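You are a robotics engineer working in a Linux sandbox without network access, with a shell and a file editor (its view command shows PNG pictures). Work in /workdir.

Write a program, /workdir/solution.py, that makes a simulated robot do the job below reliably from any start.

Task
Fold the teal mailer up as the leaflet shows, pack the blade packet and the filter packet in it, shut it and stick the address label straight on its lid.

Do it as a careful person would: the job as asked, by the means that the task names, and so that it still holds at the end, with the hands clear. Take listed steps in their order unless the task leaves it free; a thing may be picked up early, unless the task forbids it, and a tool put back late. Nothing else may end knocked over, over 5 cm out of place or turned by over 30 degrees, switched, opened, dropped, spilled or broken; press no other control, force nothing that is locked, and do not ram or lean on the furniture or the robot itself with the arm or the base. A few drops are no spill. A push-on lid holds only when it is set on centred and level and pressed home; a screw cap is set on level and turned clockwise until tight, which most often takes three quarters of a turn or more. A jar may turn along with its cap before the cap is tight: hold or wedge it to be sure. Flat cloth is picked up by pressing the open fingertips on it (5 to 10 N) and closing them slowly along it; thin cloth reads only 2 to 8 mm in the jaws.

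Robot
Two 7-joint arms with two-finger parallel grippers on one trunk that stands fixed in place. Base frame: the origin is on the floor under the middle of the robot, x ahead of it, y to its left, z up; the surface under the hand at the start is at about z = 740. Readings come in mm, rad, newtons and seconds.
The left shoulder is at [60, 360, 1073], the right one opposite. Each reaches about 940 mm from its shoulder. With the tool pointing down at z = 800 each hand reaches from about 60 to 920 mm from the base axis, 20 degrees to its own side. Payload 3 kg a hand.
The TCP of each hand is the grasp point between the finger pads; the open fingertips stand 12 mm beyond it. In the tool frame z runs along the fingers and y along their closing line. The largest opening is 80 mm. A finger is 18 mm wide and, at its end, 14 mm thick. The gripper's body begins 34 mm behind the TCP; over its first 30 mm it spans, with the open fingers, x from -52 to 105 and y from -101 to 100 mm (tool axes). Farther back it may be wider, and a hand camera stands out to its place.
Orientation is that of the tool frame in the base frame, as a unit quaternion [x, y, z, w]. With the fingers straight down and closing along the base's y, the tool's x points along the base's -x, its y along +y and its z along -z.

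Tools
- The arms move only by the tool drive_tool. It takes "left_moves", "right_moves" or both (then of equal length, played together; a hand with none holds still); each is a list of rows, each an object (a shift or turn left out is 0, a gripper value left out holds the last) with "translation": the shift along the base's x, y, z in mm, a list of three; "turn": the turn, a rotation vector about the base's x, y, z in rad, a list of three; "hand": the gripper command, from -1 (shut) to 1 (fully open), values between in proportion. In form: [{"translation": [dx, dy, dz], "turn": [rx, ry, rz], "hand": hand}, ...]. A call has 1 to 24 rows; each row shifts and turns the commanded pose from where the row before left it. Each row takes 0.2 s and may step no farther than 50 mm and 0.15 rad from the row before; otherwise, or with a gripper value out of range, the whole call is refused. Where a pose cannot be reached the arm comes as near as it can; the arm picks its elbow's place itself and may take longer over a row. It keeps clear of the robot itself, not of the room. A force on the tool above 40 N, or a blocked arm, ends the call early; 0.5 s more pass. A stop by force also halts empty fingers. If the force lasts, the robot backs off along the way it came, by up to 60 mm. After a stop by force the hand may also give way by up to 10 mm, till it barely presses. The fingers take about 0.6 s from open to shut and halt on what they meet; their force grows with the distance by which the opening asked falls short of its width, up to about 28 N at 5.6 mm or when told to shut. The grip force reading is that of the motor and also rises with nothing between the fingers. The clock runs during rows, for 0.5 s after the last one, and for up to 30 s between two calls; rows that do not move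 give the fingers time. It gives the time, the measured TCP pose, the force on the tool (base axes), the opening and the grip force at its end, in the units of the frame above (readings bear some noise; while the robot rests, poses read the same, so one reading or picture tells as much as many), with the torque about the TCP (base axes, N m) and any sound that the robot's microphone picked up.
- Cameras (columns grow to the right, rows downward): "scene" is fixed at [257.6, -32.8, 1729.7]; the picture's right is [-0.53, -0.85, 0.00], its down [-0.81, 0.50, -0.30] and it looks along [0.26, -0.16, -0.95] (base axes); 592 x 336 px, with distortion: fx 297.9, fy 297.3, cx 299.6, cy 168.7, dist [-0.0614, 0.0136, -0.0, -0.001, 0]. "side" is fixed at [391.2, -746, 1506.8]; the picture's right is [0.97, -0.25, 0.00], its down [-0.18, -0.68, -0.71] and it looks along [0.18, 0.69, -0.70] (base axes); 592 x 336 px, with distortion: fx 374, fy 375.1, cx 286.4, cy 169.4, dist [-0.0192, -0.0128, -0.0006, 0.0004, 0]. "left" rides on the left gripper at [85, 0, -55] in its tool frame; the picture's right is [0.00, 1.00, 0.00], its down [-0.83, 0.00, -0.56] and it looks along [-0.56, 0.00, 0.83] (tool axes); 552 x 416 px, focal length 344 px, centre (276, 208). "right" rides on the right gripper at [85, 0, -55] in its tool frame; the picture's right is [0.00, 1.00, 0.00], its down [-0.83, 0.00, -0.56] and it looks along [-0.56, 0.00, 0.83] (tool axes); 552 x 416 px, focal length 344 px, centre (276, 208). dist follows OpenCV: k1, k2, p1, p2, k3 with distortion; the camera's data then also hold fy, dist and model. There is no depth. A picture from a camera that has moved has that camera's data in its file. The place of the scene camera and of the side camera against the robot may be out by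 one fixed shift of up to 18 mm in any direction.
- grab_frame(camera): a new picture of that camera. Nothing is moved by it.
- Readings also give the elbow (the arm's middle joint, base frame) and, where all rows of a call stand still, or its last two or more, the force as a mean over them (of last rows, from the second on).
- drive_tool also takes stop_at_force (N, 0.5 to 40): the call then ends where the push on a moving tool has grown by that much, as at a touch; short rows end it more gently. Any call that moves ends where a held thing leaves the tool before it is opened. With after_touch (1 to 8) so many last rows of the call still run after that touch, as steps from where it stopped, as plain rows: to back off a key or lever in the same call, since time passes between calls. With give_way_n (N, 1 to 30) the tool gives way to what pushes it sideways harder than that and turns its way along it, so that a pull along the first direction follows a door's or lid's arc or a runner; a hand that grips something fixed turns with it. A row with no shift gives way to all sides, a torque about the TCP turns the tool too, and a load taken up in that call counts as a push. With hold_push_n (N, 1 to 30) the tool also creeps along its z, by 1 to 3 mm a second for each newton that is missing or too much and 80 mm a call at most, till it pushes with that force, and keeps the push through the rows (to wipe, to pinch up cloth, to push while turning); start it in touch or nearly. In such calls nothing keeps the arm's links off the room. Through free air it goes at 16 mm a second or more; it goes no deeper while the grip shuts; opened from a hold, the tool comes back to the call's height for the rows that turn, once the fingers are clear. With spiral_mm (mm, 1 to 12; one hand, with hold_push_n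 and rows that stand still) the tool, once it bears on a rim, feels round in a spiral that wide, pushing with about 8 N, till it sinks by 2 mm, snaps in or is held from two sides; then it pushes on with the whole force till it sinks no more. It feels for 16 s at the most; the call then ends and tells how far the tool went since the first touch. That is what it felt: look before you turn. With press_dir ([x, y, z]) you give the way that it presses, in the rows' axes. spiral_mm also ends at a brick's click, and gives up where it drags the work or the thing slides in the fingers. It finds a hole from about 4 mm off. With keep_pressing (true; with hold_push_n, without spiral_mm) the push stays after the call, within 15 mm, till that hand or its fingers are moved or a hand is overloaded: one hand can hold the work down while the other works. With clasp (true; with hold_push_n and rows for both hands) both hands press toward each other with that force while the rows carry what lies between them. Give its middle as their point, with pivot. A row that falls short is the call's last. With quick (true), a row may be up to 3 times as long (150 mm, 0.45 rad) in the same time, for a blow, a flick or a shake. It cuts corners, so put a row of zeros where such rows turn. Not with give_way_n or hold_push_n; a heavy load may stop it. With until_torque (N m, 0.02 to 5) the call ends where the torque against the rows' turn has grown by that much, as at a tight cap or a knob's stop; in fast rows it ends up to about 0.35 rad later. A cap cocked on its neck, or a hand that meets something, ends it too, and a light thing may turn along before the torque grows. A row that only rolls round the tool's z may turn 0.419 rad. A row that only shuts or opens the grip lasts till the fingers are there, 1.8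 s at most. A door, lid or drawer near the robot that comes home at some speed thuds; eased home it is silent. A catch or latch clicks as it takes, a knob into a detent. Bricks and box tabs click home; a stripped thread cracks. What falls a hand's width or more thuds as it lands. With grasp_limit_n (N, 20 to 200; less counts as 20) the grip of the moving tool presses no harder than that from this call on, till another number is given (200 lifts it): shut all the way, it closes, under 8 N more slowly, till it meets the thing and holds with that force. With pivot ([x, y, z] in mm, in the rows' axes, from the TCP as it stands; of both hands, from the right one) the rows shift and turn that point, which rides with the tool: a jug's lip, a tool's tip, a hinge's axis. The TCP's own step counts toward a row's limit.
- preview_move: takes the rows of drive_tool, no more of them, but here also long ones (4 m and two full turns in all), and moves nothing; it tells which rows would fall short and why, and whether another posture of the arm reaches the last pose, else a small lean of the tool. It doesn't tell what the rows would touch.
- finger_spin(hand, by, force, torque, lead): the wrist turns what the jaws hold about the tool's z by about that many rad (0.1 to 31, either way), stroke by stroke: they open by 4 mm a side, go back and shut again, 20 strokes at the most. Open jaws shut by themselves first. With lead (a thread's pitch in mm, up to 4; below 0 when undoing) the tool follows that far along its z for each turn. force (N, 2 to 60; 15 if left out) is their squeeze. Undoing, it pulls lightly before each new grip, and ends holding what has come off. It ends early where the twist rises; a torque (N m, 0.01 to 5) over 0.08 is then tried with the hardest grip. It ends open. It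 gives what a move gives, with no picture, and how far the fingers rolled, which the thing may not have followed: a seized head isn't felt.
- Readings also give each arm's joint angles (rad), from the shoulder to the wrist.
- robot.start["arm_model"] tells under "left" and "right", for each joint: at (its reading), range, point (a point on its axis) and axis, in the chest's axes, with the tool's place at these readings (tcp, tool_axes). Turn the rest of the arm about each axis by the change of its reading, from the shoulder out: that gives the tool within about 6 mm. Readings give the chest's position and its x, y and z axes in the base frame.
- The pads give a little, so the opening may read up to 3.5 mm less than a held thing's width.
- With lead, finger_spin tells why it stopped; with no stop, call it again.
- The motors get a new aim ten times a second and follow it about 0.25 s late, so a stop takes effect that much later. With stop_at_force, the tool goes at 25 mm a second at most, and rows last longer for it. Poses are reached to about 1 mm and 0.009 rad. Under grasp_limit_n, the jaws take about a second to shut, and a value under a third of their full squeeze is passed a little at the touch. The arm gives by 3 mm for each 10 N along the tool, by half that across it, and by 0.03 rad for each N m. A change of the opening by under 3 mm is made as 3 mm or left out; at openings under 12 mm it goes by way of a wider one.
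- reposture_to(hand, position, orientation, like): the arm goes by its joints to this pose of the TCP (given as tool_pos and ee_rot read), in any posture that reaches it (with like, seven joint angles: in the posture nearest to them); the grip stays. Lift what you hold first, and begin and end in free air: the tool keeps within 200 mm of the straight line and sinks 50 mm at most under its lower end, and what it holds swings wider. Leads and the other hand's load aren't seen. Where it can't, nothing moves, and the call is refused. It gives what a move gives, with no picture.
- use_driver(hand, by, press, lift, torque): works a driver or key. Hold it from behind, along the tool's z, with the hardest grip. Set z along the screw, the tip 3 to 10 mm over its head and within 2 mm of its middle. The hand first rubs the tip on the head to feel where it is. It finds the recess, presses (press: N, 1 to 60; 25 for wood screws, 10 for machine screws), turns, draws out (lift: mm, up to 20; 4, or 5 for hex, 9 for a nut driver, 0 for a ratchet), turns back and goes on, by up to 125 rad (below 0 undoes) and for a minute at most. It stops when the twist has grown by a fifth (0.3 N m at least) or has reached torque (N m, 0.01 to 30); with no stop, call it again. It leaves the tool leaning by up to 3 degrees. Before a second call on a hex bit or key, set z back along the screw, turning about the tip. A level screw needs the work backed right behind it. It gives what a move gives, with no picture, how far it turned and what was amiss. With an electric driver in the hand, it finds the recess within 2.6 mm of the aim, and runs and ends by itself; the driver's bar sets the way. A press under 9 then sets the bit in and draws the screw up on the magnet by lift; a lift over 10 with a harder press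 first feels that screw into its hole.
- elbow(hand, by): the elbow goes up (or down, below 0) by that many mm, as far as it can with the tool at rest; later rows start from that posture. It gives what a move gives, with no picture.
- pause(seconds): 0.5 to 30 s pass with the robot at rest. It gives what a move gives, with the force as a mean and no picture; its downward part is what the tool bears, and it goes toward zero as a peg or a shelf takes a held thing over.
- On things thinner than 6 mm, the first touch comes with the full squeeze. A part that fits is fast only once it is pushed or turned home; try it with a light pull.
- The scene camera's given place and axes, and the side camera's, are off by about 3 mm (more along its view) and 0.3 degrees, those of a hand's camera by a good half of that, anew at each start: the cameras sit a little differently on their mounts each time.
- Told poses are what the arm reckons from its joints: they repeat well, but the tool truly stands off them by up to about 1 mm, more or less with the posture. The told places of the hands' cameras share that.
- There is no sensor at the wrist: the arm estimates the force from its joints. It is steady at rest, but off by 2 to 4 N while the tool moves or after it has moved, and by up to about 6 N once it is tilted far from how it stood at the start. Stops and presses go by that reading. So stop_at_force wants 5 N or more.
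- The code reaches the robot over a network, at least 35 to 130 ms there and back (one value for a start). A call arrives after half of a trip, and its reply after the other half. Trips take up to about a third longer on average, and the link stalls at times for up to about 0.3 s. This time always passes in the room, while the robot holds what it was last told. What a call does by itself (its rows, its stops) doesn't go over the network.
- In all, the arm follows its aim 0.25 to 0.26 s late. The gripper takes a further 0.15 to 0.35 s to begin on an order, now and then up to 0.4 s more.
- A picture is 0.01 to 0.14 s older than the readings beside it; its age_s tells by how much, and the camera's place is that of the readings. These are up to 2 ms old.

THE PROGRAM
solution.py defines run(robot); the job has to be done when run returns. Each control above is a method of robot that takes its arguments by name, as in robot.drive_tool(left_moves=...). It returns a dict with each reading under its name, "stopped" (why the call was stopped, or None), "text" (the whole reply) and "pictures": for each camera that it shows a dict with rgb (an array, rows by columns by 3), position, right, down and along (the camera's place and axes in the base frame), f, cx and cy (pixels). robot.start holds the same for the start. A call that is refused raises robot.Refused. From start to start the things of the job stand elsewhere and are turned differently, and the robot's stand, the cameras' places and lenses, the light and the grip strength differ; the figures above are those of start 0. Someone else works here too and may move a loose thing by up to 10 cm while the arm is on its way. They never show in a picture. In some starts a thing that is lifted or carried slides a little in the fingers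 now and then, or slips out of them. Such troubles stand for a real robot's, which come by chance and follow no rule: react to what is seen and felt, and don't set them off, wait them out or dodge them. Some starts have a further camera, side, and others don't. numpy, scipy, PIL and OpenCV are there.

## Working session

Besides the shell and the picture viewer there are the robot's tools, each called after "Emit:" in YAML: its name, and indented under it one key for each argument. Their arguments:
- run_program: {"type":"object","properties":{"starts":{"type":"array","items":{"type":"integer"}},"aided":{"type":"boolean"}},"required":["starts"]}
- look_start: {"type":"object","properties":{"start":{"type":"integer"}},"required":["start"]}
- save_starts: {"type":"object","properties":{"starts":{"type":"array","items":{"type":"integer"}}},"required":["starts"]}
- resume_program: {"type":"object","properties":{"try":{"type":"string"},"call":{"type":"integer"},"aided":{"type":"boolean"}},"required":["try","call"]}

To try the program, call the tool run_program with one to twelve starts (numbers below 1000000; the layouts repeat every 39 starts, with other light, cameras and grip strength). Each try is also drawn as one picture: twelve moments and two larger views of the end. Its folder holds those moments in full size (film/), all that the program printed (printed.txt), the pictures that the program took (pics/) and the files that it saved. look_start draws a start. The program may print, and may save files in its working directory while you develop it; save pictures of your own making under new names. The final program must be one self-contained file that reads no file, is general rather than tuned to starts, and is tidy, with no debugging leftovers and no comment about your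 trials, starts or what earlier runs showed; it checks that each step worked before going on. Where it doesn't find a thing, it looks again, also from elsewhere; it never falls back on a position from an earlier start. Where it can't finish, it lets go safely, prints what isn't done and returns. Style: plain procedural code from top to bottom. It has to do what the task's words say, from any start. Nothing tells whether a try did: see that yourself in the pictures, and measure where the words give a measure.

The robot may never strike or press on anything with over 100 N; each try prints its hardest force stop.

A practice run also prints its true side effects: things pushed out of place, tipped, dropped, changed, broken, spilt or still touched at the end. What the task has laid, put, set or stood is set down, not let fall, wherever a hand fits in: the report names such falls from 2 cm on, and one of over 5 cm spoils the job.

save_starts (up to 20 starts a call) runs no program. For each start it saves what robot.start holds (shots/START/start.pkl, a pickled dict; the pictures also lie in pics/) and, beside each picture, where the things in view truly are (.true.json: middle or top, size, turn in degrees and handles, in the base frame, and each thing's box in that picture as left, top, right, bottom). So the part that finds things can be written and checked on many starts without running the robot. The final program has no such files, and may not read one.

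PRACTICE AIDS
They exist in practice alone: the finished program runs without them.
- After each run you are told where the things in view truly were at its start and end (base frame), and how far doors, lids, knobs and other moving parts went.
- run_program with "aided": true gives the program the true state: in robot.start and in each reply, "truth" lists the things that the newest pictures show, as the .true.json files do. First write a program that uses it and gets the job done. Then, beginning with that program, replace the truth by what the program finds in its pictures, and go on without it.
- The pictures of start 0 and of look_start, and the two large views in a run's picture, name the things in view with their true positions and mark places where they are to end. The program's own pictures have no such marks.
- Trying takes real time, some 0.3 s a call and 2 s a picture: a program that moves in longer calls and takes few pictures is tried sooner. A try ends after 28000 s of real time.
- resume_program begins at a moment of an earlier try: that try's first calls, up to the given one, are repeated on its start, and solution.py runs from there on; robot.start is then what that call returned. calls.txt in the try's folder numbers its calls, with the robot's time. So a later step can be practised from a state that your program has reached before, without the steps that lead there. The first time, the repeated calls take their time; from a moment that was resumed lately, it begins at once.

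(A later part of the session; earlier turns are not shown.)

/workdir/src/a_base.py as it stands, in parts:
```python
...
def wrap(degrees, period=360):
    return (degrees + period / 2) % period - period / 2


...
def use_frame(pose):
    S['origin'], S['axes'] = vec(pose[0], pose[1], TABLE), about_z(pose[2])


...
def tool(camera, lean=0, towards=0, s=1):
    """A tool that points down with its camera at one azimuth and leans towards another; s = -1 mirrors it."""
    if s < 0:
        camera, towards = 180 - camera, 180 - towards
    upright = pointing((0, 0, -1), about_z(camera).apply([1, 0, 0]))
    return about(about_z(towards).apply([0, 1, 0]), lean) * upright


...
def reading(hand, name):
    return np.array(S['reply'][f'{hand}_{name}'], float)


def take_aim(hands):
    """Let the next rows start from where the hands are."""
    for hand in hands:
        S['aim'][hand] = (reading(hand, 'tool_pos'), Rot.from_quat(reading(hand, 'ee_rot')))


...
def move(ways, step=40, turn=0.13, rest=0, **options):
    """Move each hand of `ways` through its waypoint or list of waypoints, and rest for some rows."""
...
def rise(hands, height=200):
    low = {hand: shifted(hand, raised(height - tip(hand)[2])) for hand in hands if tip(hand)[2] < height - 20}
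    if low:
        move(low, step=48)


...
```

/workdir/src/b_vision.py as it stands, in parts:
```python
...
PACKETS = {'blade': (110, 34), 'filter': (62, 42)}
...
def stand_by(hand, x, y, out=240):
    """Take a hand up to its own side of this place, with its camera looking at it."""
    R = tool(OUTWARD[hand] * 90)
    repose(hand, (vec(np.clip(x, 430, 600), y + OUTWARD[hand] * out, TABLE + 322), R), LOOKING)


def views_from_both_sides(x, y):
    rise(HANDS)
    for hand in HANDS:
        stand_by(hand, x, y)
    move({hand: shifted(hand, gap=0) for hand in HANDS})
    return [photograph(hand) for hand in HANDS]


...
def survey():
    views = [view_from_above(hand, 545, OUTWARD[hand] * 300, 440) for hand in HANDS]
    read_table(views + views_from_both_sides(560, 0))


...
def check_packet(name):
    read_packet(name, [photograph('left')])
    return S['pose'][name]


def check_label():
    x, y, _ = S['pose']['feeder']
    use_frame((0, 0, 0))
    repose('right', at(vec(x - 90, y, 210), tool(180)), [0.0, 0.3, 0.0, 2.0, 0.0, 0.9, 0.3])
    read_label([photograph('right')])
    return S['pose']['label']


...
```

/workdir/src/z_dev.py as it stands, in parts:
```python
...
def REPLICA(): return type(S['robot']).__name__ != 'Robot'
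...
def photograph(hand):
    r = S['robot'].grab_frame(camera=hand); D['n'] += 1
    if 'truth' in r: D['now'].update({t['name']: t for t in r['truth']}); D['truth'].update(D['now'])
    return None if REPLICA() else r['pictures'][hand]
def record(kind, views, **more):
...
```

View /workdir/out/b.png

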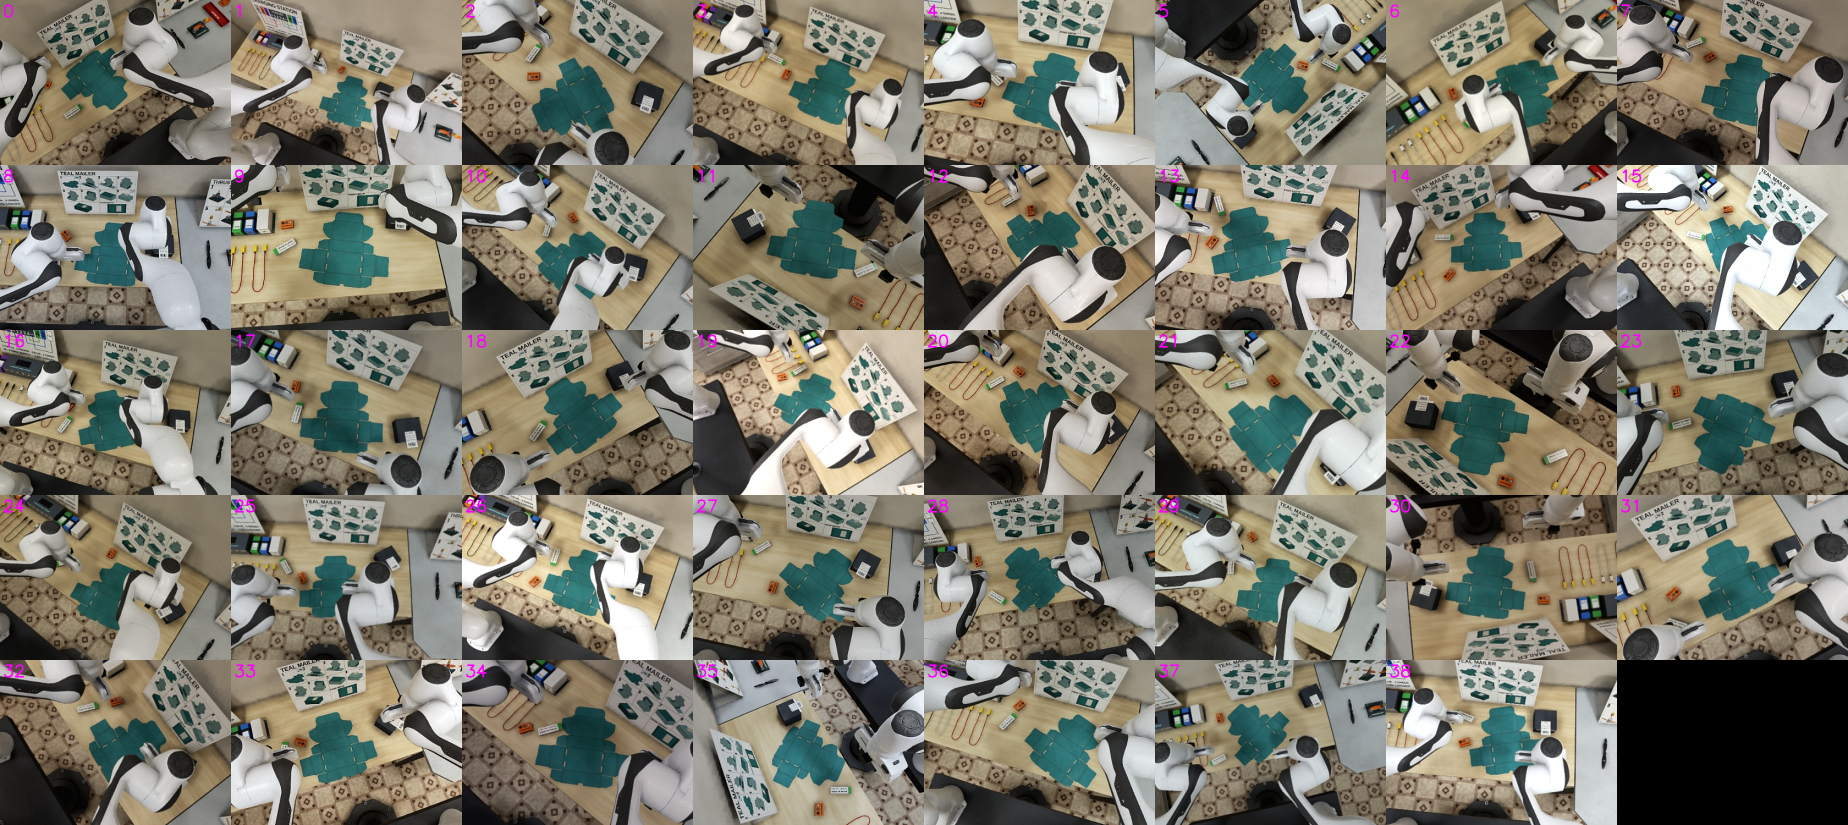

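```bash
cd /workdir; sed -i 's/move({hand: shifted(hand, gap=0) for hand in HANDS})/move({hand: shifted(hand, gap=80) for hand in HANDS}, rest=2)/' src/b_vision.py
python - <<'E'
import re
s=open('/workdir/src/z_dev.py').read()
s=s.replace("return None if REPLICA() else r['pictures'][hand]","return None if REPLICA() else {**r['pictures'][hand], 'hand': hand, 'gap': float(reading(hand, 'finger_gap'))}")
open('/workdir/src/z_dev.py','w').write(s)
E
cat > /tmp/x.py <<'E'
def _run(robot):
    S.update(robot=robot, reply=robot.start, aim={}, pressing=set(), holding=set(), pose={}, folds=dict.fromkeys(PANELS, 0.0))
    take_aim(HANDS); use_frame((0, 0, 0))
    import builtins; pr = builtins.print; builtins.print = lambda *a, **k: None
    survey()
    use_frame((0, 0, 0))
    for name in PACKETS:
        x, y, yaw = S['pose'][name]
        cam = 180 + wrap(yaw - 180, 180)
        try:
            move({'left': at(vec(x, y, 230), tool(cam), 80)})
            move({'left': at(vec(x, y, 130), tool(cam))})
            check_packet(name)
        except Trouble: pass
    rise(HANDS); stand_by('left', 500, 100)
    check_label()
    builtins.print = pr
E
tools/mkdev /tmp/x.py
```

```text
1202 solution.py
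```

Emit:
run_program:
  starts: [48,68,75,77,74,69,53,41,50,58,61,64]
  aided: true

```text
start 48: the program ran to its end; ended at 30 s after 21 calls; force stops 0; side effects: none; picture: runs/056_start48/film.png
truly, at the start (base frame, mm): teal mailer middle [422.0, -48.0, 741.0], turned -100.0 degrees; blade packet middle [518.0, 233.0, 748.0], turned -61.0 degrees; teal mailer inside top [426.0, -49.0, 743.0], turned -100.0 degrees; filter packet middle [640.0, 225.0, 748.0], turned 93.0 degrees; address label middle [580.0, -327.0, 815.0], turned -100.0 degrees; teal mailer left inner wall middle [455.0, 131.0, 741.0], turned to 0.0 degrees (shut 90.0, open 0.0); teal mailer left wall top middle [449.0, 99.0, 741.0], turned to 0.0 degrees (shut 90.0, open 0.0); teal mailer left outer wall middle [443.0, 67.0, 741.0], turned to -0.0 degrees (shut 90.0, open 0.0); teal mailer left back ear middle [522.0, 44.0, 741.0], turned to 0.0 degrees (shut 90.0, open 0.0); yellow charging plug middle [524.0, 331.0, 746.0], turned -90.0 degrees; teal mailer left front ear middle [362.0, 73.0, 741.0], turned to -0.0 degrees (shut 90.0, open 0.0); label feeder middle [624.0, -336.0, 777.0], turned -100.0 degrees; teal mailer left lid wing middle [602.0, 19.0, 741.0], turned to 0.0 degrees (shut 90.0, open 0.0); yellow charging plug middle [524.0, 379.0, 746.0], turned -90.0 degrees; red charging lead middle [403.0, 355.0, 743.0]; teal mailer right lid wing middle [567.0, -174.0, 741.0], turned to 0.0 degrees (shut 90.0, open 0.0)
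truly, at the end (base frame, mm): teal mailer middle [422.0, -48.0, 741.0], turned -100.0 degrees; blade packet middle [518.0, 233.0, 748.0], turned -61.0 degrees; teal mailer inside top [426.0, -49.0, 743.0], turned -100.0 degrees; filter packet middle [640.0, 225.0, 748.0], turned 93.0 degrees; address label middle [580.0, -327.0, 815.0], turned -100.0 degrees; label feeder middle [624.0, -336.0, 777.0], turned -100.0 degrees; teal mailer right lid wing middle [567.0, -174.0, 741.0], turned to 0.0 degrees (shut 90.0, open 0.0); teal mailer right back ear middle [483.0, -170.0, 741.0], turned to 0.0 degrees (shut 90.0, open 0.0); teal mailer right inner wall middle [390.0, -227.0, 741.0], turned to 0.0 degrees (shut 90.0, open 0.0); teal mailer right wall top middle [395.0, -196.0, 741.0], turned to 0.0 degrees (shut 90.0, open 0.0); teal mailer right outer wall middle [401.0, -164.0, 741.0], turned to -0.0 degrees (shut 90.0, open 0.0); yellow charging plug middle [524.0, 331.0, 746.0], turned -90.0 degrees; yellow charging plug middle [524.0, 379.0, 746.0], turned -90.0 degrees; yellow charging plug middle [524.0, 439.0, 746.0], turned -90.0 degrees; red charging lead middle [403.0, 355.0, 743.0]; teal mailer lid middle [584.0, -78.0, 741.0], turned to -0.0 degrees (shut 90.0, open 0.0)
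truly, parts that move: teal mailer left inner wall turns from 90 (shut) to 0 (open) degrees: 0 at the start, 0 to 0 on the way, 0 at the end; teal mailer left wall top turns from 90 (shut) to 0 (open) degrees: 0 at the start, 0 to 0 on the way, 0 at the end; teal mailer left outer wall turns from 90 (shut) to 0 (open) degrees: -0 at the start, -0 to -0 on the way, -0 at the end; teal mailer left back ear turns from 90 (shut) to 0 (open) degrees: 0 at the start, 0 to 0 on the way, 0 at the end; teal mailer left front ear turns from 90 (shut) to 0 (open) degrees: -0 at the start, -0 to -0 on the way, -0 at the end; teal mailer left lid wing turns from 90 (shut) to 0 (open) degrees: 0 at the start, 0 to 0 on the way, 0 at the end; teal mailer right lid wing turns from 90 (shut) to 0 (open) degrees: 0 at the start, 0 to 0 on the way, 0 at the end; teal mailer right back ear turns from 90 (shut) to 0 (open) degrees: 0 at the start, 0 to 0 on the way, 0 at the end

start 68: the program ran to its end; ended at 35 s after 21 calls; force stops 0; side effects: none; picture: runs/056_start68/film.png
truly, at the start (base frame, mm): teal mailer middle [429.0, -145.0, 741.0], turned -70.0 degrees; blade packet middle [509.0, 182.0, 748.0], turned -150.0 degrees; teal mailer inside top [433.0, -143.0, 743.0], turned -70.0 degrees; filter packet middle [738.0, 166.0, 748.0], turned -116.0 degrees; address label middle [458.0, -462.0, 815.0], turned -66.0 degrees; teal mailer right outer wall middle [470.0, -255.0, 741.0], turned to -0.0 degrees (shut 90.0, open 0.0); teal mailer right front ear middle [390.0, -275.0, 741.0], turned to -0.0 degrees (shut 90.0, open 0.0); teal mailer right wall top middle [481.0, -285.0, 741.0], turned to 0.0 degrees (shut 90.0, open 0.0); teal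 mailer right inner wall middle [492.0, -315.0, 741.0], turned to 0.0 degrees (shut 90.0, open 0.0); label feeder middle [500.0, -444.0, 777.0], turned -66.0 degrees; teal mailer right back ear middle [544.0, -218.0, 741.0], turned to 0.0 degrees (shut 90.0, open 0.0); teal mailer front wall middle [352.0, -173.0, 741.0], turned to 0.0 degrees (shut 90.0, open 0.0); teal mailer back wall middle [507.0, -116.0, 741.0], turned to -0.0 degrees (shut 90.0, open 0.0); teal mailer left lid wing middle [550.0, 5.0, 741.0], turned to 0.0 degrees (shut 90.0, open 0.0); teal mailer left back ear middle [468.0, -14.0, 741.0], turned to 0.0 degrees (shut 90.0, open 0.0); teal mailer right lid wing middle [618.0, -180.0, 741.0], turned to 0.0 degrees (shut 90.0, open 0.0)
truly, at the end (base frame, mm): teal mailer middle [429.0, -145.0, 741.0], turned -70.0 degrees; blade packet middle [509.0, 182.0, 748.0], turned -150.0 degrees; teal mailer inside top [433.0, -143.0, 743.0], turned -70.0 degrees; filter packet middle [738.0, 166.0, 748.0], turned -116.0 degrees; address label middle [458.0, -462.0, 815.0], turned -66.0 degrees; label feeder middle [500.0, -444.0, 777.0], turned -66.0 degrees; teal mailer right inner wall middle [492.0, -315.0, 741.0], turned to 0.0 degrees (shut 90.0, open 0.0); teal mailer right front ear middle [390.0, -275.0, 741.0], turned to -0.0 degrees (shut 90.0, open 0.0); teal mailer right wall top middle [481.0, -285.0, 741.0], turned to 0.0 degrees (shut 90.0, open 0.0); teal mailer right outer wall middle [470.0, -255.0, 741.0], turned to -0.0 degrees (shut 90.0, open 0.0); yellow charging plug middle [574.0, 329.0, 746.0], turned -90.0 degrees; red charging lead middle [453.0, 305.0, 743.0]; yellow charging plug middle [574.0, 389.0, 746.0], turned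 -90.0 degrees; yellow charging plug middle [574.0, 281.0, 746.0], turned -90.0 degrees; red charging lead middle [453.0, 413.0, 743.0]; yellow charging plug middle [574.0, 437.0, 746.0], turned -90.0 degrees
truly, parts that move: teal mailer right outer wall turns from 90 (shut) to 0 (open) degrees: -0 at the start, -0 to -0 on the way, -0 at the end; teal mailer right front ear turns from 90 (shut) to 0 (open) degrees: -0 at the start, -0 to -0 on the way, -0 at the end; teal mailer right wall top turns from 90 (shut) to 0 (open) degrees: 0 at the start, 0 to 0 on the way, 0 at the end; teal mailer right inner wall turns from 90 (shut) to 0 (open) degrees: 0 at the start, 0 to 0 on the way, 0 at the end; teal mailer right back ear turns from 90 (shut) to 0 (open) degrees: 0 at the start, 0 to 0 on the way, 0 at the end; teal mailer front wall turns from 90 (shut) to 0 (open) degrees: 0 at the start, 0 to 0 on the way, 0 at the end; teal mailer back wall turns from 90 (shut) to 0 (open) degrees: -0 at the start, -0 to -0 on the way, -0 at the end; teal mailer left lid wing turns from 90 (shut) to 0 (open) degrees: 0 at the start, 0 to 0 on the way, 0 at the end

start 75: the program ran to its end; ended at 32 s after 21 calls; force stops 0; side effects: none; picture: runs/056_start75/film.png
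truly, at the start (base frame, mm): teal mailer middle [439.0, -127.0, 741.0], turned -111.0 degrees; blade packet middle [549.0, 205.0, 748.0], turned 154.0 degrees; teal mailer inside top [442.0, -129.0, 743.0], turned -111.0 degrees; filter packet middle [663.0, 175.0, 748.0], turned -29.0 degrees; address label middle [549.0, -392.0, 815.0], turned -101.0 degrees; teal mailer left inner wall middle [504.0, 42.0, 741.0], turned to 0.0 degrees (shut 90.0, open 0.0); label feeder middle [593.0, -400.0, 777.0], turned -101.0 degrees; teal mailer left wall top middle [493.0, 12.0, 741.0], turned to 0.0 degrees (shut 90.0, open 0.0); teal mailer left back ear middle [554.0, -56.0, 741.0], turned to 0.0 degrees (shut 90.0, open 0.0); teal mailer left outer wall middle [481.0, -18.0, 741.0], turned to -0.0 degrees (shut 90.0, open 0.0); yellow charging plug middle [574.0, 331.0, 746.0], turned -90.0 degrees; teal mailer left lid wing middle [628.0, -96.0, 741.0], turned to 0.0 degrees (shut 90.0, open 0.0); mailer leaflet middle [829.0, -90.0, 885.0], turned -90.0 degrees; teal mailer right lid wing middle [557.0, -279.0, 741.0], turned to 0.0 degrees (shut 90.0, open 0.0); teal mailer left front ear middle [402.0, 3.0, 741.0], turned to -0.0 degrees (shut 90.0, open 0.0); teal mailer right back ear middle [475.0, -258.0, 741.0], turned to 0.0 degrees (shut 90.0, open 0.0)
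truly, at the end (base frame, mm): teal mailer middle [439.0, -127.0, 741.0], turned -111.0 degrees; blade packet middle [549.0, 205.0, 748.0], turned 154.0 degrees; teal mailer inside top [442.0, -129.0, 743.0], turned -111.0 degrees; filter packet middle [663.0, 175.0, 748.0], turned -29.0 degrees; address label middle [549.0, -392.0, 815.0], turned -101.0 degrees; label feeder middle [593.0, -400.0, 777.0], turned -101.0 degrees; teal mailer right lid wing middle [557.0, -279.0, 741.0], turned to 0.0 degrees (shut 90.0, open 0.0); teal mailer right back ear middle [475.0, -258.0, 741.0], turned to 0.0 degrees (shut 90.0, open 0.0); teal mailer right inner wall middle [373.0, -297.0, 741.0], turned to 0.0 degrees (shut 90.0, open 0.0); teal mailer right wall top middle [384.0, -267.0, 741.0], turned to 0.0 degrees (shut 90.0, open 0.0); teal mailer right outer wall middle [396.0, -237.0, 741.0], turned to -0.0 degrees (shut 90.0, open 0.0); teal mailer lid middle [592.0, -187.0, 741.0], turned to -0.0 degrees (shut 90.0, open 0.0); red charging lead middle [453.0, 355.0, 743.0]; yellow charging plug middle [574.0, 331.0, 746.0], turned -90.0 degrees; yellow charging plug middle [574.0, 379.0, 746.0], turned -90.0 degrees; teal mailer back wall middle [516.0, -158.0, 741.0], turned to -0.0 degrees (shut 90.0, open 0.0)
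truly, parts that move: teal mailer left inner wall turns from 90 (shut) to 0 (open) degrees: 0 at the start, 0 to 0 on the way, 0 at the end; teal mailer left wall top turns from 90 (shut) to 0 (open) degrees: 0 at the start, 0 to 0 on the way, 0 at the end; teal mailer left back ear turns from 90 (shut) to 0 (open) degrees: 0 at the start, 0 to 0 on the way, 0 at the end; teal mailer left outer wall turns from 90 (shut) to 0 (open) degrees: -0 at the start, -0 to -0 on the way, -0 at the end; teal mailer left lid wing turns from 90 (shut) to 0 (open) degrees: 0 at the start, 0 to 0 on the way, 0 at the end; teal mailer right lid wing turns from 90 (shut) to 0 (open) degrees: 0 at the start, 0 to 0 on the way, 0 at the end; teal mailer left front ear turns from 90 (shut) to 0 (open) degrees: -0 at the start, -0 to -0 on the way, -0 at the end; teal mailer right back ear turns from 90 (shut) to 0 (open) degrees: 0 at the start, 0 to 0 on the way, 0 at the end

start 77: the program ran to its end; ended at 36 s after 21 calls; force stops 0; side effects: none; picture: runs/056_start77/film.png
truly, at the start (base frame, mm): teal mailer middle [521.0, -141.0, 741.0], turned -77.0 degrees; blade packet middle [708.0, 123.0, 748.0], turned -109.0 degrees; teal mailer inside top [525.0, -140.0, 743.0], turned -77.0 degrees; filter packet middle [555.0, 105.0, 748.0], turned 113.0 degrees; address label middle [655.0, -330.0, 815.0], turned -88.0 degrees; yellow charging plug middle [624.0, 331.0, 746.0], turned -90.0 degrees; yellow charging plug middle [624.0, 379.0, 746.0], turned -90.0 degrees; red charging lead middle [503.0, 355.0, 743.0]; teal mailer right inner wall middle [562.0, -318.0, 741.0], turned to 0.0 degrees (shut 90.0, open 0.0); teal mailer right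 wall top middle [555.0, -287.0, 741.0], turned to 0.0 degrees (shut 90.0, open 0.0); label feeder middle [701.0, -328.0, 777.0], turned -88.0 degrees; yellow charging plug middle [624.0, 439.0, 746.0], turned -90.0 degrees; teal mailer left lid wing middle [659.0, -8.0, 741.0], turned to 0.0 degrees (shut 90.0, open 0.0); teal mailer right outer wall middle [548.0, -255.0, 741.0], turned to -0.0 degrees (shut 90.0, open 0.0); teal mailer left inner wall middle [480.0, 36.0, 741.0], turned to 0.0 degrees (shut 90.0, open 0.0); teal mailer right front ear middle [466.0, -265.0, 741.0], turned to -0.0 degrees (shut 90.0, open 0.0)
truly, at the end (base frame, mm): teal mailer middle [521.0, -141.0, 741.0], turned -77.0 degrees; blade packet middle [708.0, 123.0, 748.0], turned -109.0 degrees; teal mailer inside top [525.0, -140.0, 743.0], turned -77.0 degrees; filter packet middle [555.0, 105.0, 748.0], turned 113.0 degrees; address label middle [655.0, -330.0, 815.0], turned -88.0 degrees; label feeder middle [701.0, -328.0, 777.0], turned -88.0 degrees; teal mailer right inner wall middle [562.0, -318.0, 741.0], turned to 0.0 degrees (shut 90.0, open 0.0); teal mailer right wall top middle [555.0, -287.0, 741.0], turned to 0.0 degrees (shut 90.0, open 0.0); teal mailer right outer wall middle [548.0, -255.0, 741.0], turned to -0.0 degrees (shut 90.0, open 0.0); teal mailer right back ear middle [625.0, -228.0, 741.0], turned to 0.0 degrees (shut 90.0, open 0.0); teal mailer right front ear middle [466.0, -265.0, 741.0], turned to -0.0 degrees (shut 90.0, open 0.0); teal mailer right lid wing middle [704.0, -199.0, 741.0], turned to 0.0 degrees (shut 90.0, open 0.0); teal mailer back wall middle [602.0, -122.0, 741.0], turned to -0.0 degrees (shut 90.0, open 0.0); red charging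 lead middle [503.0, 355.0, 743.0]; teal mailer lid middle [681.0, -103.0, 741.0], turned to -0.0 degrees (shut 90.0, open 0.0); teal mailer front wall middle [440.0, -159.0, 741.0], turned to 0.0 degrees (shut 90.0, open 0.0)
truly, parts that move: teal mailer right inner wall turns from 90 (shut) to 0 (open) degrees: 0 at the start, 0 to 0 on the way, 0 at the end; teal mailer right wall top turns from 90 (shut) to 0 (open) degrees: 0 at the start, 0 to 0 on the way, 0 at the end; teal mailer left lid wing turns from 90 (shut) to 0 (open) degrees: 0 at the start, 0 to 0 on the way, 0 at the end; teal mailer right outer wall turns from 90 (shut) to 0 (open) degrees: -0 at the start, -0 to -0 on the way, -0 at the end; teal mailer left inner wall turns from 90 (shut) to 0 (open) degrees: 0 at the start, 0 to 0 on the way, 0 at the end; teal mailer right front ear turns from 90 (shut) to 0 (open) degrees: -0 at the start, -0 to -0 on the way, -0 at the end; teal mailer right back ear turns from 90 (shut) to 0 (open) degrees: 0 at the start, 0 to 0 on the way, 0 at the end; teal mailer back wall turns from 90 (shut) to 0 (open) degrees: -0 at the start, -0 to -0 on the way, -0 at the end

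start 74: the program ran to its end; ended at 36 s after 21 calls; force stops 0; side effects: none; picture: runs/056_start74/film.png
truly, at the start (base frame, mm): teal mailer middle [678.0, -31.0, 741.0], turned 37.0 degrees; blade packet middle [574.0, 271.0, 748.0], turned -27.0 degrees; teal mailer inside top [676.0, -28.0, 743.0], turned 37.0 degrees; filter packet middle [719.0, 303.0, 748.0], turned 62.0 degrees; address label middle [574.0, -268.0, 815.0], turned -89.0 degrees; label feeder middle [619.0, -267.0, 777.0], turned -89.0 degrees; teal mailer tuck flap middle [531.0, 161.0, 741.0], turned to -0.0 degrees (shut 90.0, open 0.0); teal mailer lid middle [578.0, 99.0, 741.0], turned to -0.0 degrees (shut 90.0, open 0.0); teal mailer right lid wing middle [656.0, 159.0, 741.0], turned to 0.0 degrees (shut 90.0, open 0.0); teal mailer left front ear middle [641.0, -162.0, 741.0], turned to -0.0 degrees (shut 90.0, open 0.0); teal mailer left inner wall middle [534.0, -142.0, 741.0], turned to 0.0 degrees (shut 90.0, open 0.0); teal mailer left wall top middle [559.0, -122.0, 741.0], turned to 0.0 degrees (shut 90.0, open 0.0); teal mailer left outer wall middle [585.0, -103.0, 741.0], turned to -0.0 degrees (shut 90.0, open 0.0); teal mailer left lid wing middle [500.0, 40.0, 741.0], turned to 0.0 degrees (shut 90.0, open 0.0); red charging lead middle [603.0, 455.0, 743.0]; teal mailer back wall middle [627.0, 35.0, 741.0], turned to -0.0 degrees (shut 90.0, open 0.0)
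truly, at the end (base frame, mm): teal mailer middle [678.0, -31.0, 741.0], turned 37.0 degrees; blade packet middle [574.0, 271.0, 748.0], turned -27.0 degrees; teal mailer inside top [676.0, -28.0, 743.0], turned 37.0 degrees; filter packet middle [719.0, 303.0, 748.0], turned 62.0 degrees; address label middle [574.0, -268.0, 815.0], turned -89.0 degrees; label feeder middle [619.0, -267.0, 777.0], turned -89.0 degrees; teal mailer left inner wall middle [534.0, -142.0, 741.0], turned to 0.0 degrees (shut 90.0, open 0.0); teal mailer left wall top middle [559.0, -122.0, 741.0], turned to 0.0 degrees (shut 90.0, open 0.0); teal mailer left front ear middle [641.0, -162.0, 741.0], turned to -0.0 degrees (shut 90.0, open 0.0); teal mailer left outer wall middle [585.0, -103.0, 741.0], turned to -0.0 degrees (shut 90.0, open 0.0); teal mailer left back ear middle [542.0, -33.0, 741.0], turned to 0.0 degrees (shut 90.0, open 0.0); teal mailer front wall middle [728.0, -97.0, 741.0], turned to 0.0 degrees (shut 90.0, open 0.0); red charging lead middle [603.0, 455.0, 743.0]; teal mailer tuck flap middle [531.0, 161.0, 741.0], turned to -0.0 degrees (shut 90.0, open 0.0); teal mailer left lid wing middle [500.0, 40.0, 741.0], turned to 0.0 degrees (shut 90.0, open 0.0); teal mailer back wall middle [627.0, 35.0, 741.0], turned to -0.0 degrees (shut 90.0, open 0.0)
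truly, parts that move: teal mailer tuck flap turns from 90 (shut) to 0 (open) degrees: -0 at the start, -0 to -0 on the way, -0 at the end; teal mailer lid turns from 90 (shut) to 0 (open) degrees: -0 at the start, -0 to -0 on the way, -0 at the end; teal mailer right lid wing turns from 90 (shut) to 0 (open) degrees: 0 at the start, 0 to 0 on the way, 0 at the end; teal mailer left front ear turns from 90 (shut) to 0 (open) degrees: -0 at the start, -0 to -0 on the way, -0 at the end; teal mailer left inner wall turns from 90 (shut) to 0 (open) degrees: 0 at the start, 0 to 0 on the way, 0 at the end; teal mailer left wall top turns from 90 (shut) to 0 (open) degrees: 0 at the start, 0 to 0 on the way, 0 at the end; teal mailer left outer wall turns from 90 (shut) to 0 (open) degrees: -0 at the start, -0 to -0 on the way, -0 at the end; teal mailer left lid wing turns from 90 (shut) to 0 (open) degrees: 0 at the start, 0 to 0 on the way, 0 at the end

start 69: the program ran to its end; ended at 38 s after 21 calls; force stops 0; side effects: none; picture: runs/056_start69/film.png
truly, at the start (base frame, mm): teal mailer middle [728.0, 52.0, 741.0], turned 75.0 degrees; blade packet middle [629.0, 313.0, 748.0], turned -176.0 degrees; teal mailer inside top [724.0, 53.0, 743.0], turned 75.0 degrees; filter packet middle [785.0, 358.0, 748.0], turned -96.0 degrees; address label middle [651.0, -228.0, 815.0], turned -112.0 degrees; label feeder middle [693.0, -245.0, 777.0], turned -112.0 degrees; teal mailer left inner wall middle [682.0, -124.0, 741.0], turned to 0.0 degrees (shut 90.0, open 0.0); teal mailer left wall top middle [690.0, -93.0, 741.0], turned to 0.0 degrees (shut 90.0, open 0.0); teal mailer left outer wall middle [698.0, -62.0, 741.0],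 turned to -0.0 degrees (shut 90.0, open 0.0); teal mailer left back ear middle [621.0, -32.0, 741.0], turned to 0.0 degrees (shut 90.0, open 0.0); teal mailer right lid wing middle [593.0, 189.0, 741.0], turned to 0.0 degrees (shut 90.0, open 0.0); teal mailer tuck flap middle [493.0, 113.0, 741.0], turned to -0.0 degrees (shut 90.0, open 0.0); teal mailer left lid wing middle [543.0, -1.0, 741.0], turned to 0.0 degrees (shut 90.0, open 0.0); teal mailer left front ear middle [779.0, -74.0, 741.0], turned to -0.0 degrees (shut 90.0, open 0.0); teal mailer lid middle [569.0, 94.0, 741.0], turned to -0.0 degrees (shut 90.0, open 0.0); teal mailer right back ear middle [676.0, 178.0, 741.0], turned to 0.0 degrees (shut 90.0, open 0.0)
truly, at the end (base frame, mm): teal mailer middle [728.0, 52.0, 741.0], turned 75.0 degrees; blade packet middle [629.0, 313.0, 748.0], turned -176.0 degrees; teal mailer inside top [724.0, 53.0, 743.0], turned 75.0 degrees; filter packet middle [785.0, 358.0, 748.0], turned -96.0 degrees; address label middle [651.0, -228.0, 815.0], turned -112.0 degrees; label feeder middle [693.0, -245.0, 777.0], turned -112.0 degrees; teal mailer left inner wall middle [682.0, -124.0, 741.0], turned to 0.0 degrees (shut 90.0, open 0.0); teal mailer left wall top middle [690.0, -93.0, 741.0], turned to 0.0 degrees (shut 90.0, open 0.0); teal mailer left outer wall middle [698.0, -62.0, 741.0], turned to -0.0 degrees (shut 90.0, open 0.0); teal mailer left back ear middle [621.0, -32.0, 741.0], turned to 0.0 degrees (shut 90.0, open 0.0); teal mailer left front ear middle [779.0, -74.0, 741.0], turned to -0.0 degrees (shut 90.0, open 0.0); teal mailer left lid wing middle [543.0, -1.0, 741.0], turned to 0.0 degrees (shut 90.0, open 0.0); cracked propeller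 middle [658.0, -525.0, 745.0], turned -6.0 degrees; teal mailer right lid wing middle [593.0, 189.0, 741.0], turned to 0.0 degrees (shut 90.0, open 0.0); red charging lead middle [603.0, 505.0, 743.0]; teal mailer back wall middle [647.0, 73.0, 741.0], turned to -0.0 degrees (shut 90.0, open 0.0)
truly, parts that move: teal mailer left inner wall turns from 90 (shut) to 0 (open) degrees: 0 at the start, 0 to 0 on the way, 0 at the end; teal mailer left wall top turns from 90 (shut) to 0 (open) degrees: 0 at the start, 0 to 0 on the way, 0 at the end; teal mailer left outer wall turns from 90 (shut) to 0 (open) degrees: -0 at the start, -0 to -0 on the way, -0 at the end; teal mailer left back ear turns from 90 (shut) to 0 (open) degrees: 0 at the start, 0 to 0 on the way, 0 at the end; teal mailer right lid wing turns from 90 (shut) to 0 (open) degrees: 0 at the start, 0 to 0 on the way, 0 at the end; teal mailer tuck flap turns from 90 (shut) to 0 (open) degrees: -0 at the start, -0 to -0 on the way, -0 at the end; teal mailer left lid wing turns from 90 (shut) to 0 (open) degrees: 0 at the start, 0 to 0 on the way, 0 at the end; teal mailer left front ear turns from 90 (shut) to 0 (open) degrees: -0 at the start, -0 to -0 on the way, -0 at the end

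start 53: the program ran to its end; ended at 36 s after 21 calls; force stops 0; side effects: none; picture: runs/056_start53/film.png
truly, at the start (base frame, mm): teal mailer middle [528.0, -49.0, 741.0], turned -119.0 degrees; blade packet middle [746.0, 119.0, 748.0], turned 57.0 degrees; teal mailer inside top [532.0, -51.0, 743.0], turned -119.0 degrees; filter packet middle [526.0, 199.0, 748.0], turned 109.0 degrees; address label middle [556.0, -402.0, 815.0], turned -95.0 degrees; teal mailer left inner wall middle [616.0, 110.0, 741.0], turned to 0.0 degrees (shut 90.0, open 0.0); teal mailer left wall top middle [601.0, 82.0, 741.0], turned to 0.0 degrees (shut 90.0, open 0.0); label feeder middle [601.0, -406.0, 777.0], turned -95.0 degrees; teal mailer left outer wall middle [585.0, 54.0, 741.0], turned to -0.0 degrees (shut 90.0, open 0.0); teal mailer left front ear middle [509.0, 86.0, 741.0], turned to -0.0 degrees (shut 90.0, open 0.0); teal mailer right lid wing middle [625.0, -215.0, 741.0], turned to 0.0 degrees (shut 90.0, open 0.0); teal mailer right back ear middle [547.0, -183.0, 741.0], turned to 0.0 degrees (shut 90.0, open 0.0); teal mailer left back ear middle [652.0, 7.0, 741.0], turned to 0.0 degrees (shut 90.0, open 0.0); yellow charging plug middle [624.0, 331.0, 746.0], turned -90.0 degrees; teal mailer right inner wall middle [440.0, -208.0, 741.0], turned to 0.0 degrees (shut 90.0, open 0.0); teal mailer right wall top middle [456.0, -180.0, 741.0], turned to 0.0 degrees (shut 90.0, open 0.0)
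truly, at the end (base frame, mm): teal mailer middle [528.0, -49.0, 741.0], turned -119.0 degrees; blade packet middle [746.0, 119.0, 748.0], turned 57.0 degrees; teal mailer inside top [532.0, -51.0, 743.0], turned -119.0 degrees; filter packet middle [526.0, 199.0, 748.0], turned 109.0 degrees; address label middle [556.0, -402.0, 815.0], turned -95.0 degrees; label feeder middle [601.0, -406.0, 777.0], turned -95.0 degrees; teal mailer right inner wall middle [440.0, -208.0, 741.0], turned to 0.0 degrees (shut 90.0, open 0.0); teal mailer right lid wing middle [625.0, -215.0, 741.0], turned to 0.0 degrees (shut 90.0, open 0.0); teal mailer right back ear middle [547.0, -183.0, 741.0], turned to 0.0 degrees (shut 90.0, open 0.0); red charging lead middle [503.0, 355.0, 743.0]; teal mailer right wall top middle [456.0, -180.0, 741.0], turned to 0.0 degrees (shut 90.0, open 0.0); yellow charging plug middle [624.0, 331.0, 746.0], turned -90.0 degrees; teal mailer right outer wall middle [471.0, -152.0, 741.0], turned to -0.0 degrees (shut 90.0, open 0.0); yellow charging plug middle [624.0, 379.0, 746.0], turned -90.0 degrees; red charging lead middle [503.0, 463.0, 743.0]; cracked propeller middle [558.0, -675.0, 745.0], turned -6.0 degrees
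truly, parts that move: teal mailer left inner wall turns from 90 (shut) to 0 (open) degrees: 0 at the start, 0 to 0 on the way, 0 at the end; teal mailer left wall top turns from 90 (shut) to 0 (open) degrees: 0 at the start, 0 to 0 on the way, 0 at the end; teal mailer left outer wall turns from 90 (shut) to 0 (open) degrees: -0 at the start, -0 to -0 on the way, -0 at the end; teal mailer left front ear turns from 90 (shut) to 0 (open) degrees: -0 at the start, -0 to -0 on the way, -0 at the end; teal mailer right lid wing turns from 90 (shut) to 0 (open) degrees: 0 at the start, 0 to 0 on the way, 0 at the end; teal mailer right back ear turns from 90 (shut) to 0 (open) degrees: 0 at the start, 0 to 0 on the way, 0 at the end; teal mailer left back ear turns from 90 (shut) to 0 (open) degrees: 0 at the start, 0 to 0 on the way, 0 at the end; teal mailer right inner wall turns from 90 (shut) to 0 (open) degrees: 0 at the start, 0 to 0 on the way, 0 at the end

start 41: the program ran to its end; ended at 18 s after 11 calls; force stops 0; side effects: none; picture: runs/056_start41/film.png
truly, at the start (base frame, mm): teal mailer middle [664.0, -96.0, 741.0], turned 66.0 degrees; blade packet middle [675.0, 259.0, 748.0], turned -173.0 degrees; teal mailer inside top [660.0, -94.0, 743.0], turned 66.0 degrees; filter packet middle [576.0, 173.0, 748.0], turned -49.0 degrees; address label middle [794.0, -359.0, 815.0], turned -73.0 degrees; teal mailer right lid wing middle [554.0, 62.0, 741.0], turned to 0.0 degrees (shut 90.0, open 0.0); teal mailer right back ear middle [635.0, 37.0, 741.0], turned to 0.0 degrees (shut 90.0, open 0.0); teal mailer right inner wall middle [739.0, 69.0, 741.0], turned to 0.0 degrees (shut 90.0, open 0.0); teal mailer right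 wall top middle [726.0, 40.0, 741.0], turned to 0.0 degrees (shut 90.0, open 0.0); teal mailer right outer wall middle [713.0, 11.0, 741.0], turned to -0.0 degrees (shut 90.0, open 0.0); teal mailer left inner wall middle [589.0, -261.0, 741.0], turned to 0.0 degrees (shut 90.0, open 0.0); teal mailer left wall top middle [602.0, -232.0, 741.0], turned to 0.0 degrees (shut 90.0, open 0.0); teal mailer lid middle [514.0, -28.0, 741.0], turned to -0.0 degrees (shut 90.0, open 0.0); teal mailer left outer wall middle [615.0, -203.0, 741.0], turned to -0.0 degrees (shut 90.0, open 0.0); teal mailer left back ear middle [545.0, -161.0, 741.0], turned to 0.0 degrees (shut 90.0, open 0.0); teal mailer back wall middle [588.0, -62.0, 741.0], turned to -0.0 degrees (shut 90.0, open 0.0)
truly, at the end (base frame, mm): teal mailer middle [664.0, -96.0, 741.0], turned 66.0 degrees; blade packet middle [675.0, 259.0, 748.0], turned -173.0 degrees; teal mailer inside top [660.0, -94.0, 743.0], turned 66.0 degrees; filter packet middle [576.0, 173.0, 748.0], turned -49.0 degrees; address label middle [794.0, -359.0, 815.0], turned -73.0 degrees; teal mailer left inner wall middle [589.0, -261.0, 741.0], turned to 0.0 degrees (shut 90.0, open 0.0); teal mailer left wall top middle [602.0, -232.0, 741.0], turned to 0.0 degrees (shut 90.0, open 0.0); teal mailer left outer wall middle [615.0, -203.0, 741.0], turned to -0.0 degrees (shut 90.0, open 0.0); teal mailer left back ear middle [545.0, -161.0, 741.0], turned to 0.0 degrees (shut 90.0, open 0.0); teal mailer left front ear middle [693.0, -229.0, 741.0], turned to -0.0 degrees (shut 90.0, open 0.0); teal mailer left lid wing middle [473.0, -117.0, 741.0], turned to 0.0 degrees (shut 90.0, open 0.0); red charging lead middle [603.0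, 405.0, 743.0]; teal mailer right lid wing middle [554.0, 62.0, 741.0], turned to 0.0 degrees (shut 90.0, open 0.0); teal mailer back wall middle [588.0, -62.0, 741.0], turned to -0.0 degrees (shut 90.0, open 0.0); yellow charging plug middle [724.0, 381.0, 746.0], turned -90.0 degrees; teal mailer front wall middle [739.0, -130.0, 741.0], turned to 0.0 degrees (shut 90.0, open 0.0)
truly, parts that move: teal mailer right lid wing turns from 90 (shut) to 0 (open) degrees: 0 at the start, 0 to 0 on the way, 0 at the end; teal mailer right back ear turns from 90 (shut) to 0 (open) degrees: 0 at the start, 0 to 0 on the way, 0 at the end; teal mailer right inner wall turns from 90 (shut) to 0 (open) degrees: 0 at the start, 0 to 0 on the way, 0 at the end; teal mailer right wall top turns from 90 (shut) to 0 (open) degrees: 0 at the start, 0 to 0 on the way, 0 at the end; teal mailer right outer wall turns from 90 (shut) to 0 (open) degrees: -0 at the start, -0 to -0 on the way, -0 at the end; teal mailer left inner wall turns from 90 (shut) to 0 (open) degrees: 0 at the start, 0 to 0 on the way, 0 at the end; teal mailer left wall top turns from 90 (shut) to 0 (open) degrees: 0 at the start, 0 to 0 on the way, 0 at the end; teal mailer lid turns from 90 (shut) to 0 (open) degrees: -0 at the start, -0 to -0 on the way, -0 at the end

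start 50: the program ran to its end; ended at 31 s after 21 calls; force stops 0; side effects: none; picture: runs/056_start50/film.png
truly, at the start (base frame, mm): teal mailer middle [649.0, -23.0, 741.0], turned 115.0 degrees; blade packet middle [574.0, 231.0, 748.0], turned -33.0 degrees; teal mailer inside top [645.0, -25.0, 743.0], turned 115.0 degrees; filter packet middle [721.0, 278.0, 748.0], turned 99.0 degrees; address label middle [681.0, -314.0, 815.0], turned -114.0 degrees; label feeder middle [723.0, -332.0, 777.0], turned -114.0 degrees; teal mailer right inner wall middle [572.0, 141.0, 741.0], turned to 0.0 degrees (shut 90.0, open 0.0); teal mailer left lid wing middle [541.0, -182.0, 741.0], turned to 0.0 degrees (shut 90.0, open 0.0); teal mailer right wall top middle [585.0, 112.0, 741.0], turned to 0.0 degrees (shut 90.0, open 0.0); teal mailer left back ear middle [621.0, -156.0, 741.0], turned to 0.0 degrees (shut 90.0, open 0.0); teal mailer right front ear middle [677.0, 110.0, 741.0], turned to -0.0 degrees (shut 90.0, open 0.0); teal mailer right outer wall middle [599.0, 83.0, 741.0], turned to -0.0 degrees (shut 90.0, open 0.0); teal mailer left inner wall middle [726.0, -188.0, 741.0], turned to 0.0 degrees (shut 90.0, open 0.0); red charging lead middle [603.0, 405.0, 743.0]; teal mailer left wall top middle [713.0, -159.0, 741.0], turned to 0.0 degrees (shut 90.0, open 0.0); teal mailer left outer wall middle [699.0, -130.0, 741.0], turned to -0.0 degrees (shut 90.0, open 0.0)
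truly, at the end (base frame, mm): teal mailer middle [649.0, -23.0, 741.0], turned 115.0 degrees; blade packet middle [574.0, 231.0, 748.0], turned -33.0 degrees; teal mailer inside top [645.0, -25.0, 743.0], turned 115.0 degrees; filter packet middle [721.0, 278.0, 748.0], turned 99.0 degrees; address label middle [681.0, -314.0, 815.0], turned -114.0 degrees; label feeder middle [723.0, -332.0, 777.0], turned -114.0 degrees; teal mailer left inner wall middle [726.0, -188.0, 741.0], turned to 0.0 degrees (shut 90.0, open 0.0); teal mailer left lid wing middle [541.0, -182.0, 741.0], turned to 0.0 degrees (shut 90.0, open 0.0); teal mailer left back ear middle [621.0, -156.0, 741.0], turned to 0.0 degrees (shut 90.0, open 0.0); teal mailer left wall top middle [713.0, -159.0, 741.0], turned to 0.0 degrees (shut 90.0, open 0.0); teal mailer left outer wall middle [699.0, -130.0, 741.0], turned to -0.0 degrees (shut 90.0, open 0.0); red charging lead middle [603.0, 405.0, 743.0]; teal mailer lid middle [500.0, -93.0, 741.0], turned to -0.0 degrees (shut 90.0, open 0.0); teal mailer back wall middle [574.0, -59.0, 741.0], turned to -0.0 degrees (shut 90.0, open 0.0); teal mailer left front ear middle [769.0, -87.0, 741.0], turned to -0.0 degrees (shut 90.0, open 0.0); teal mailer tuck flap middle [430.0, -126.0, 741.0], turned to -0.0 degrees (shut 90.0, open 0.0)
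truly, parts that move: teal mailer right inner wall turns from 90 (shut) to 0 (open) degrees: 0 at the start, 0 to 0 on the way, 0 at the end; teal mailer left lid wing turns from 90 (shut) to 0 (open) degrees: 0 at the start, 0 to 0 on the way, 0 at the end; teal mailer right wall top turns from 90 (shut) to 0 (open) degrees: 0 at the start, 0 to 0 on the way, 0 at the end; teal mailer left back ear turns from 90 (shut) to 0 (open) degrees: 0 at the start, 0 to 0 on the way, 0 at the end; teal mailer right front ear turns from 90 (shut) to 0 (open) degrees: -0 at the start, -0 to -0 on the way, -0 at the end; teal mailer right outer wall turns from 90 (shut) to 0 (open) degrees: -0 at the start, -0 to -0 on the way, -0 at the end; teal mailer left inner wall turns from 90 (shut) to 0 (open) degrees: 0 at the start, 0 to 0 on the way, 0 at the end; teal mailer left wall top turns from 90 (shut) to 0 (open) degrees: 0 at the start, 0 to 0 on the way, 0 at the end

start 58: the program ran to its end; ended at 31 s after 21 calls; force stops 0; side effects: none; picture: runs/056_start58/film.png
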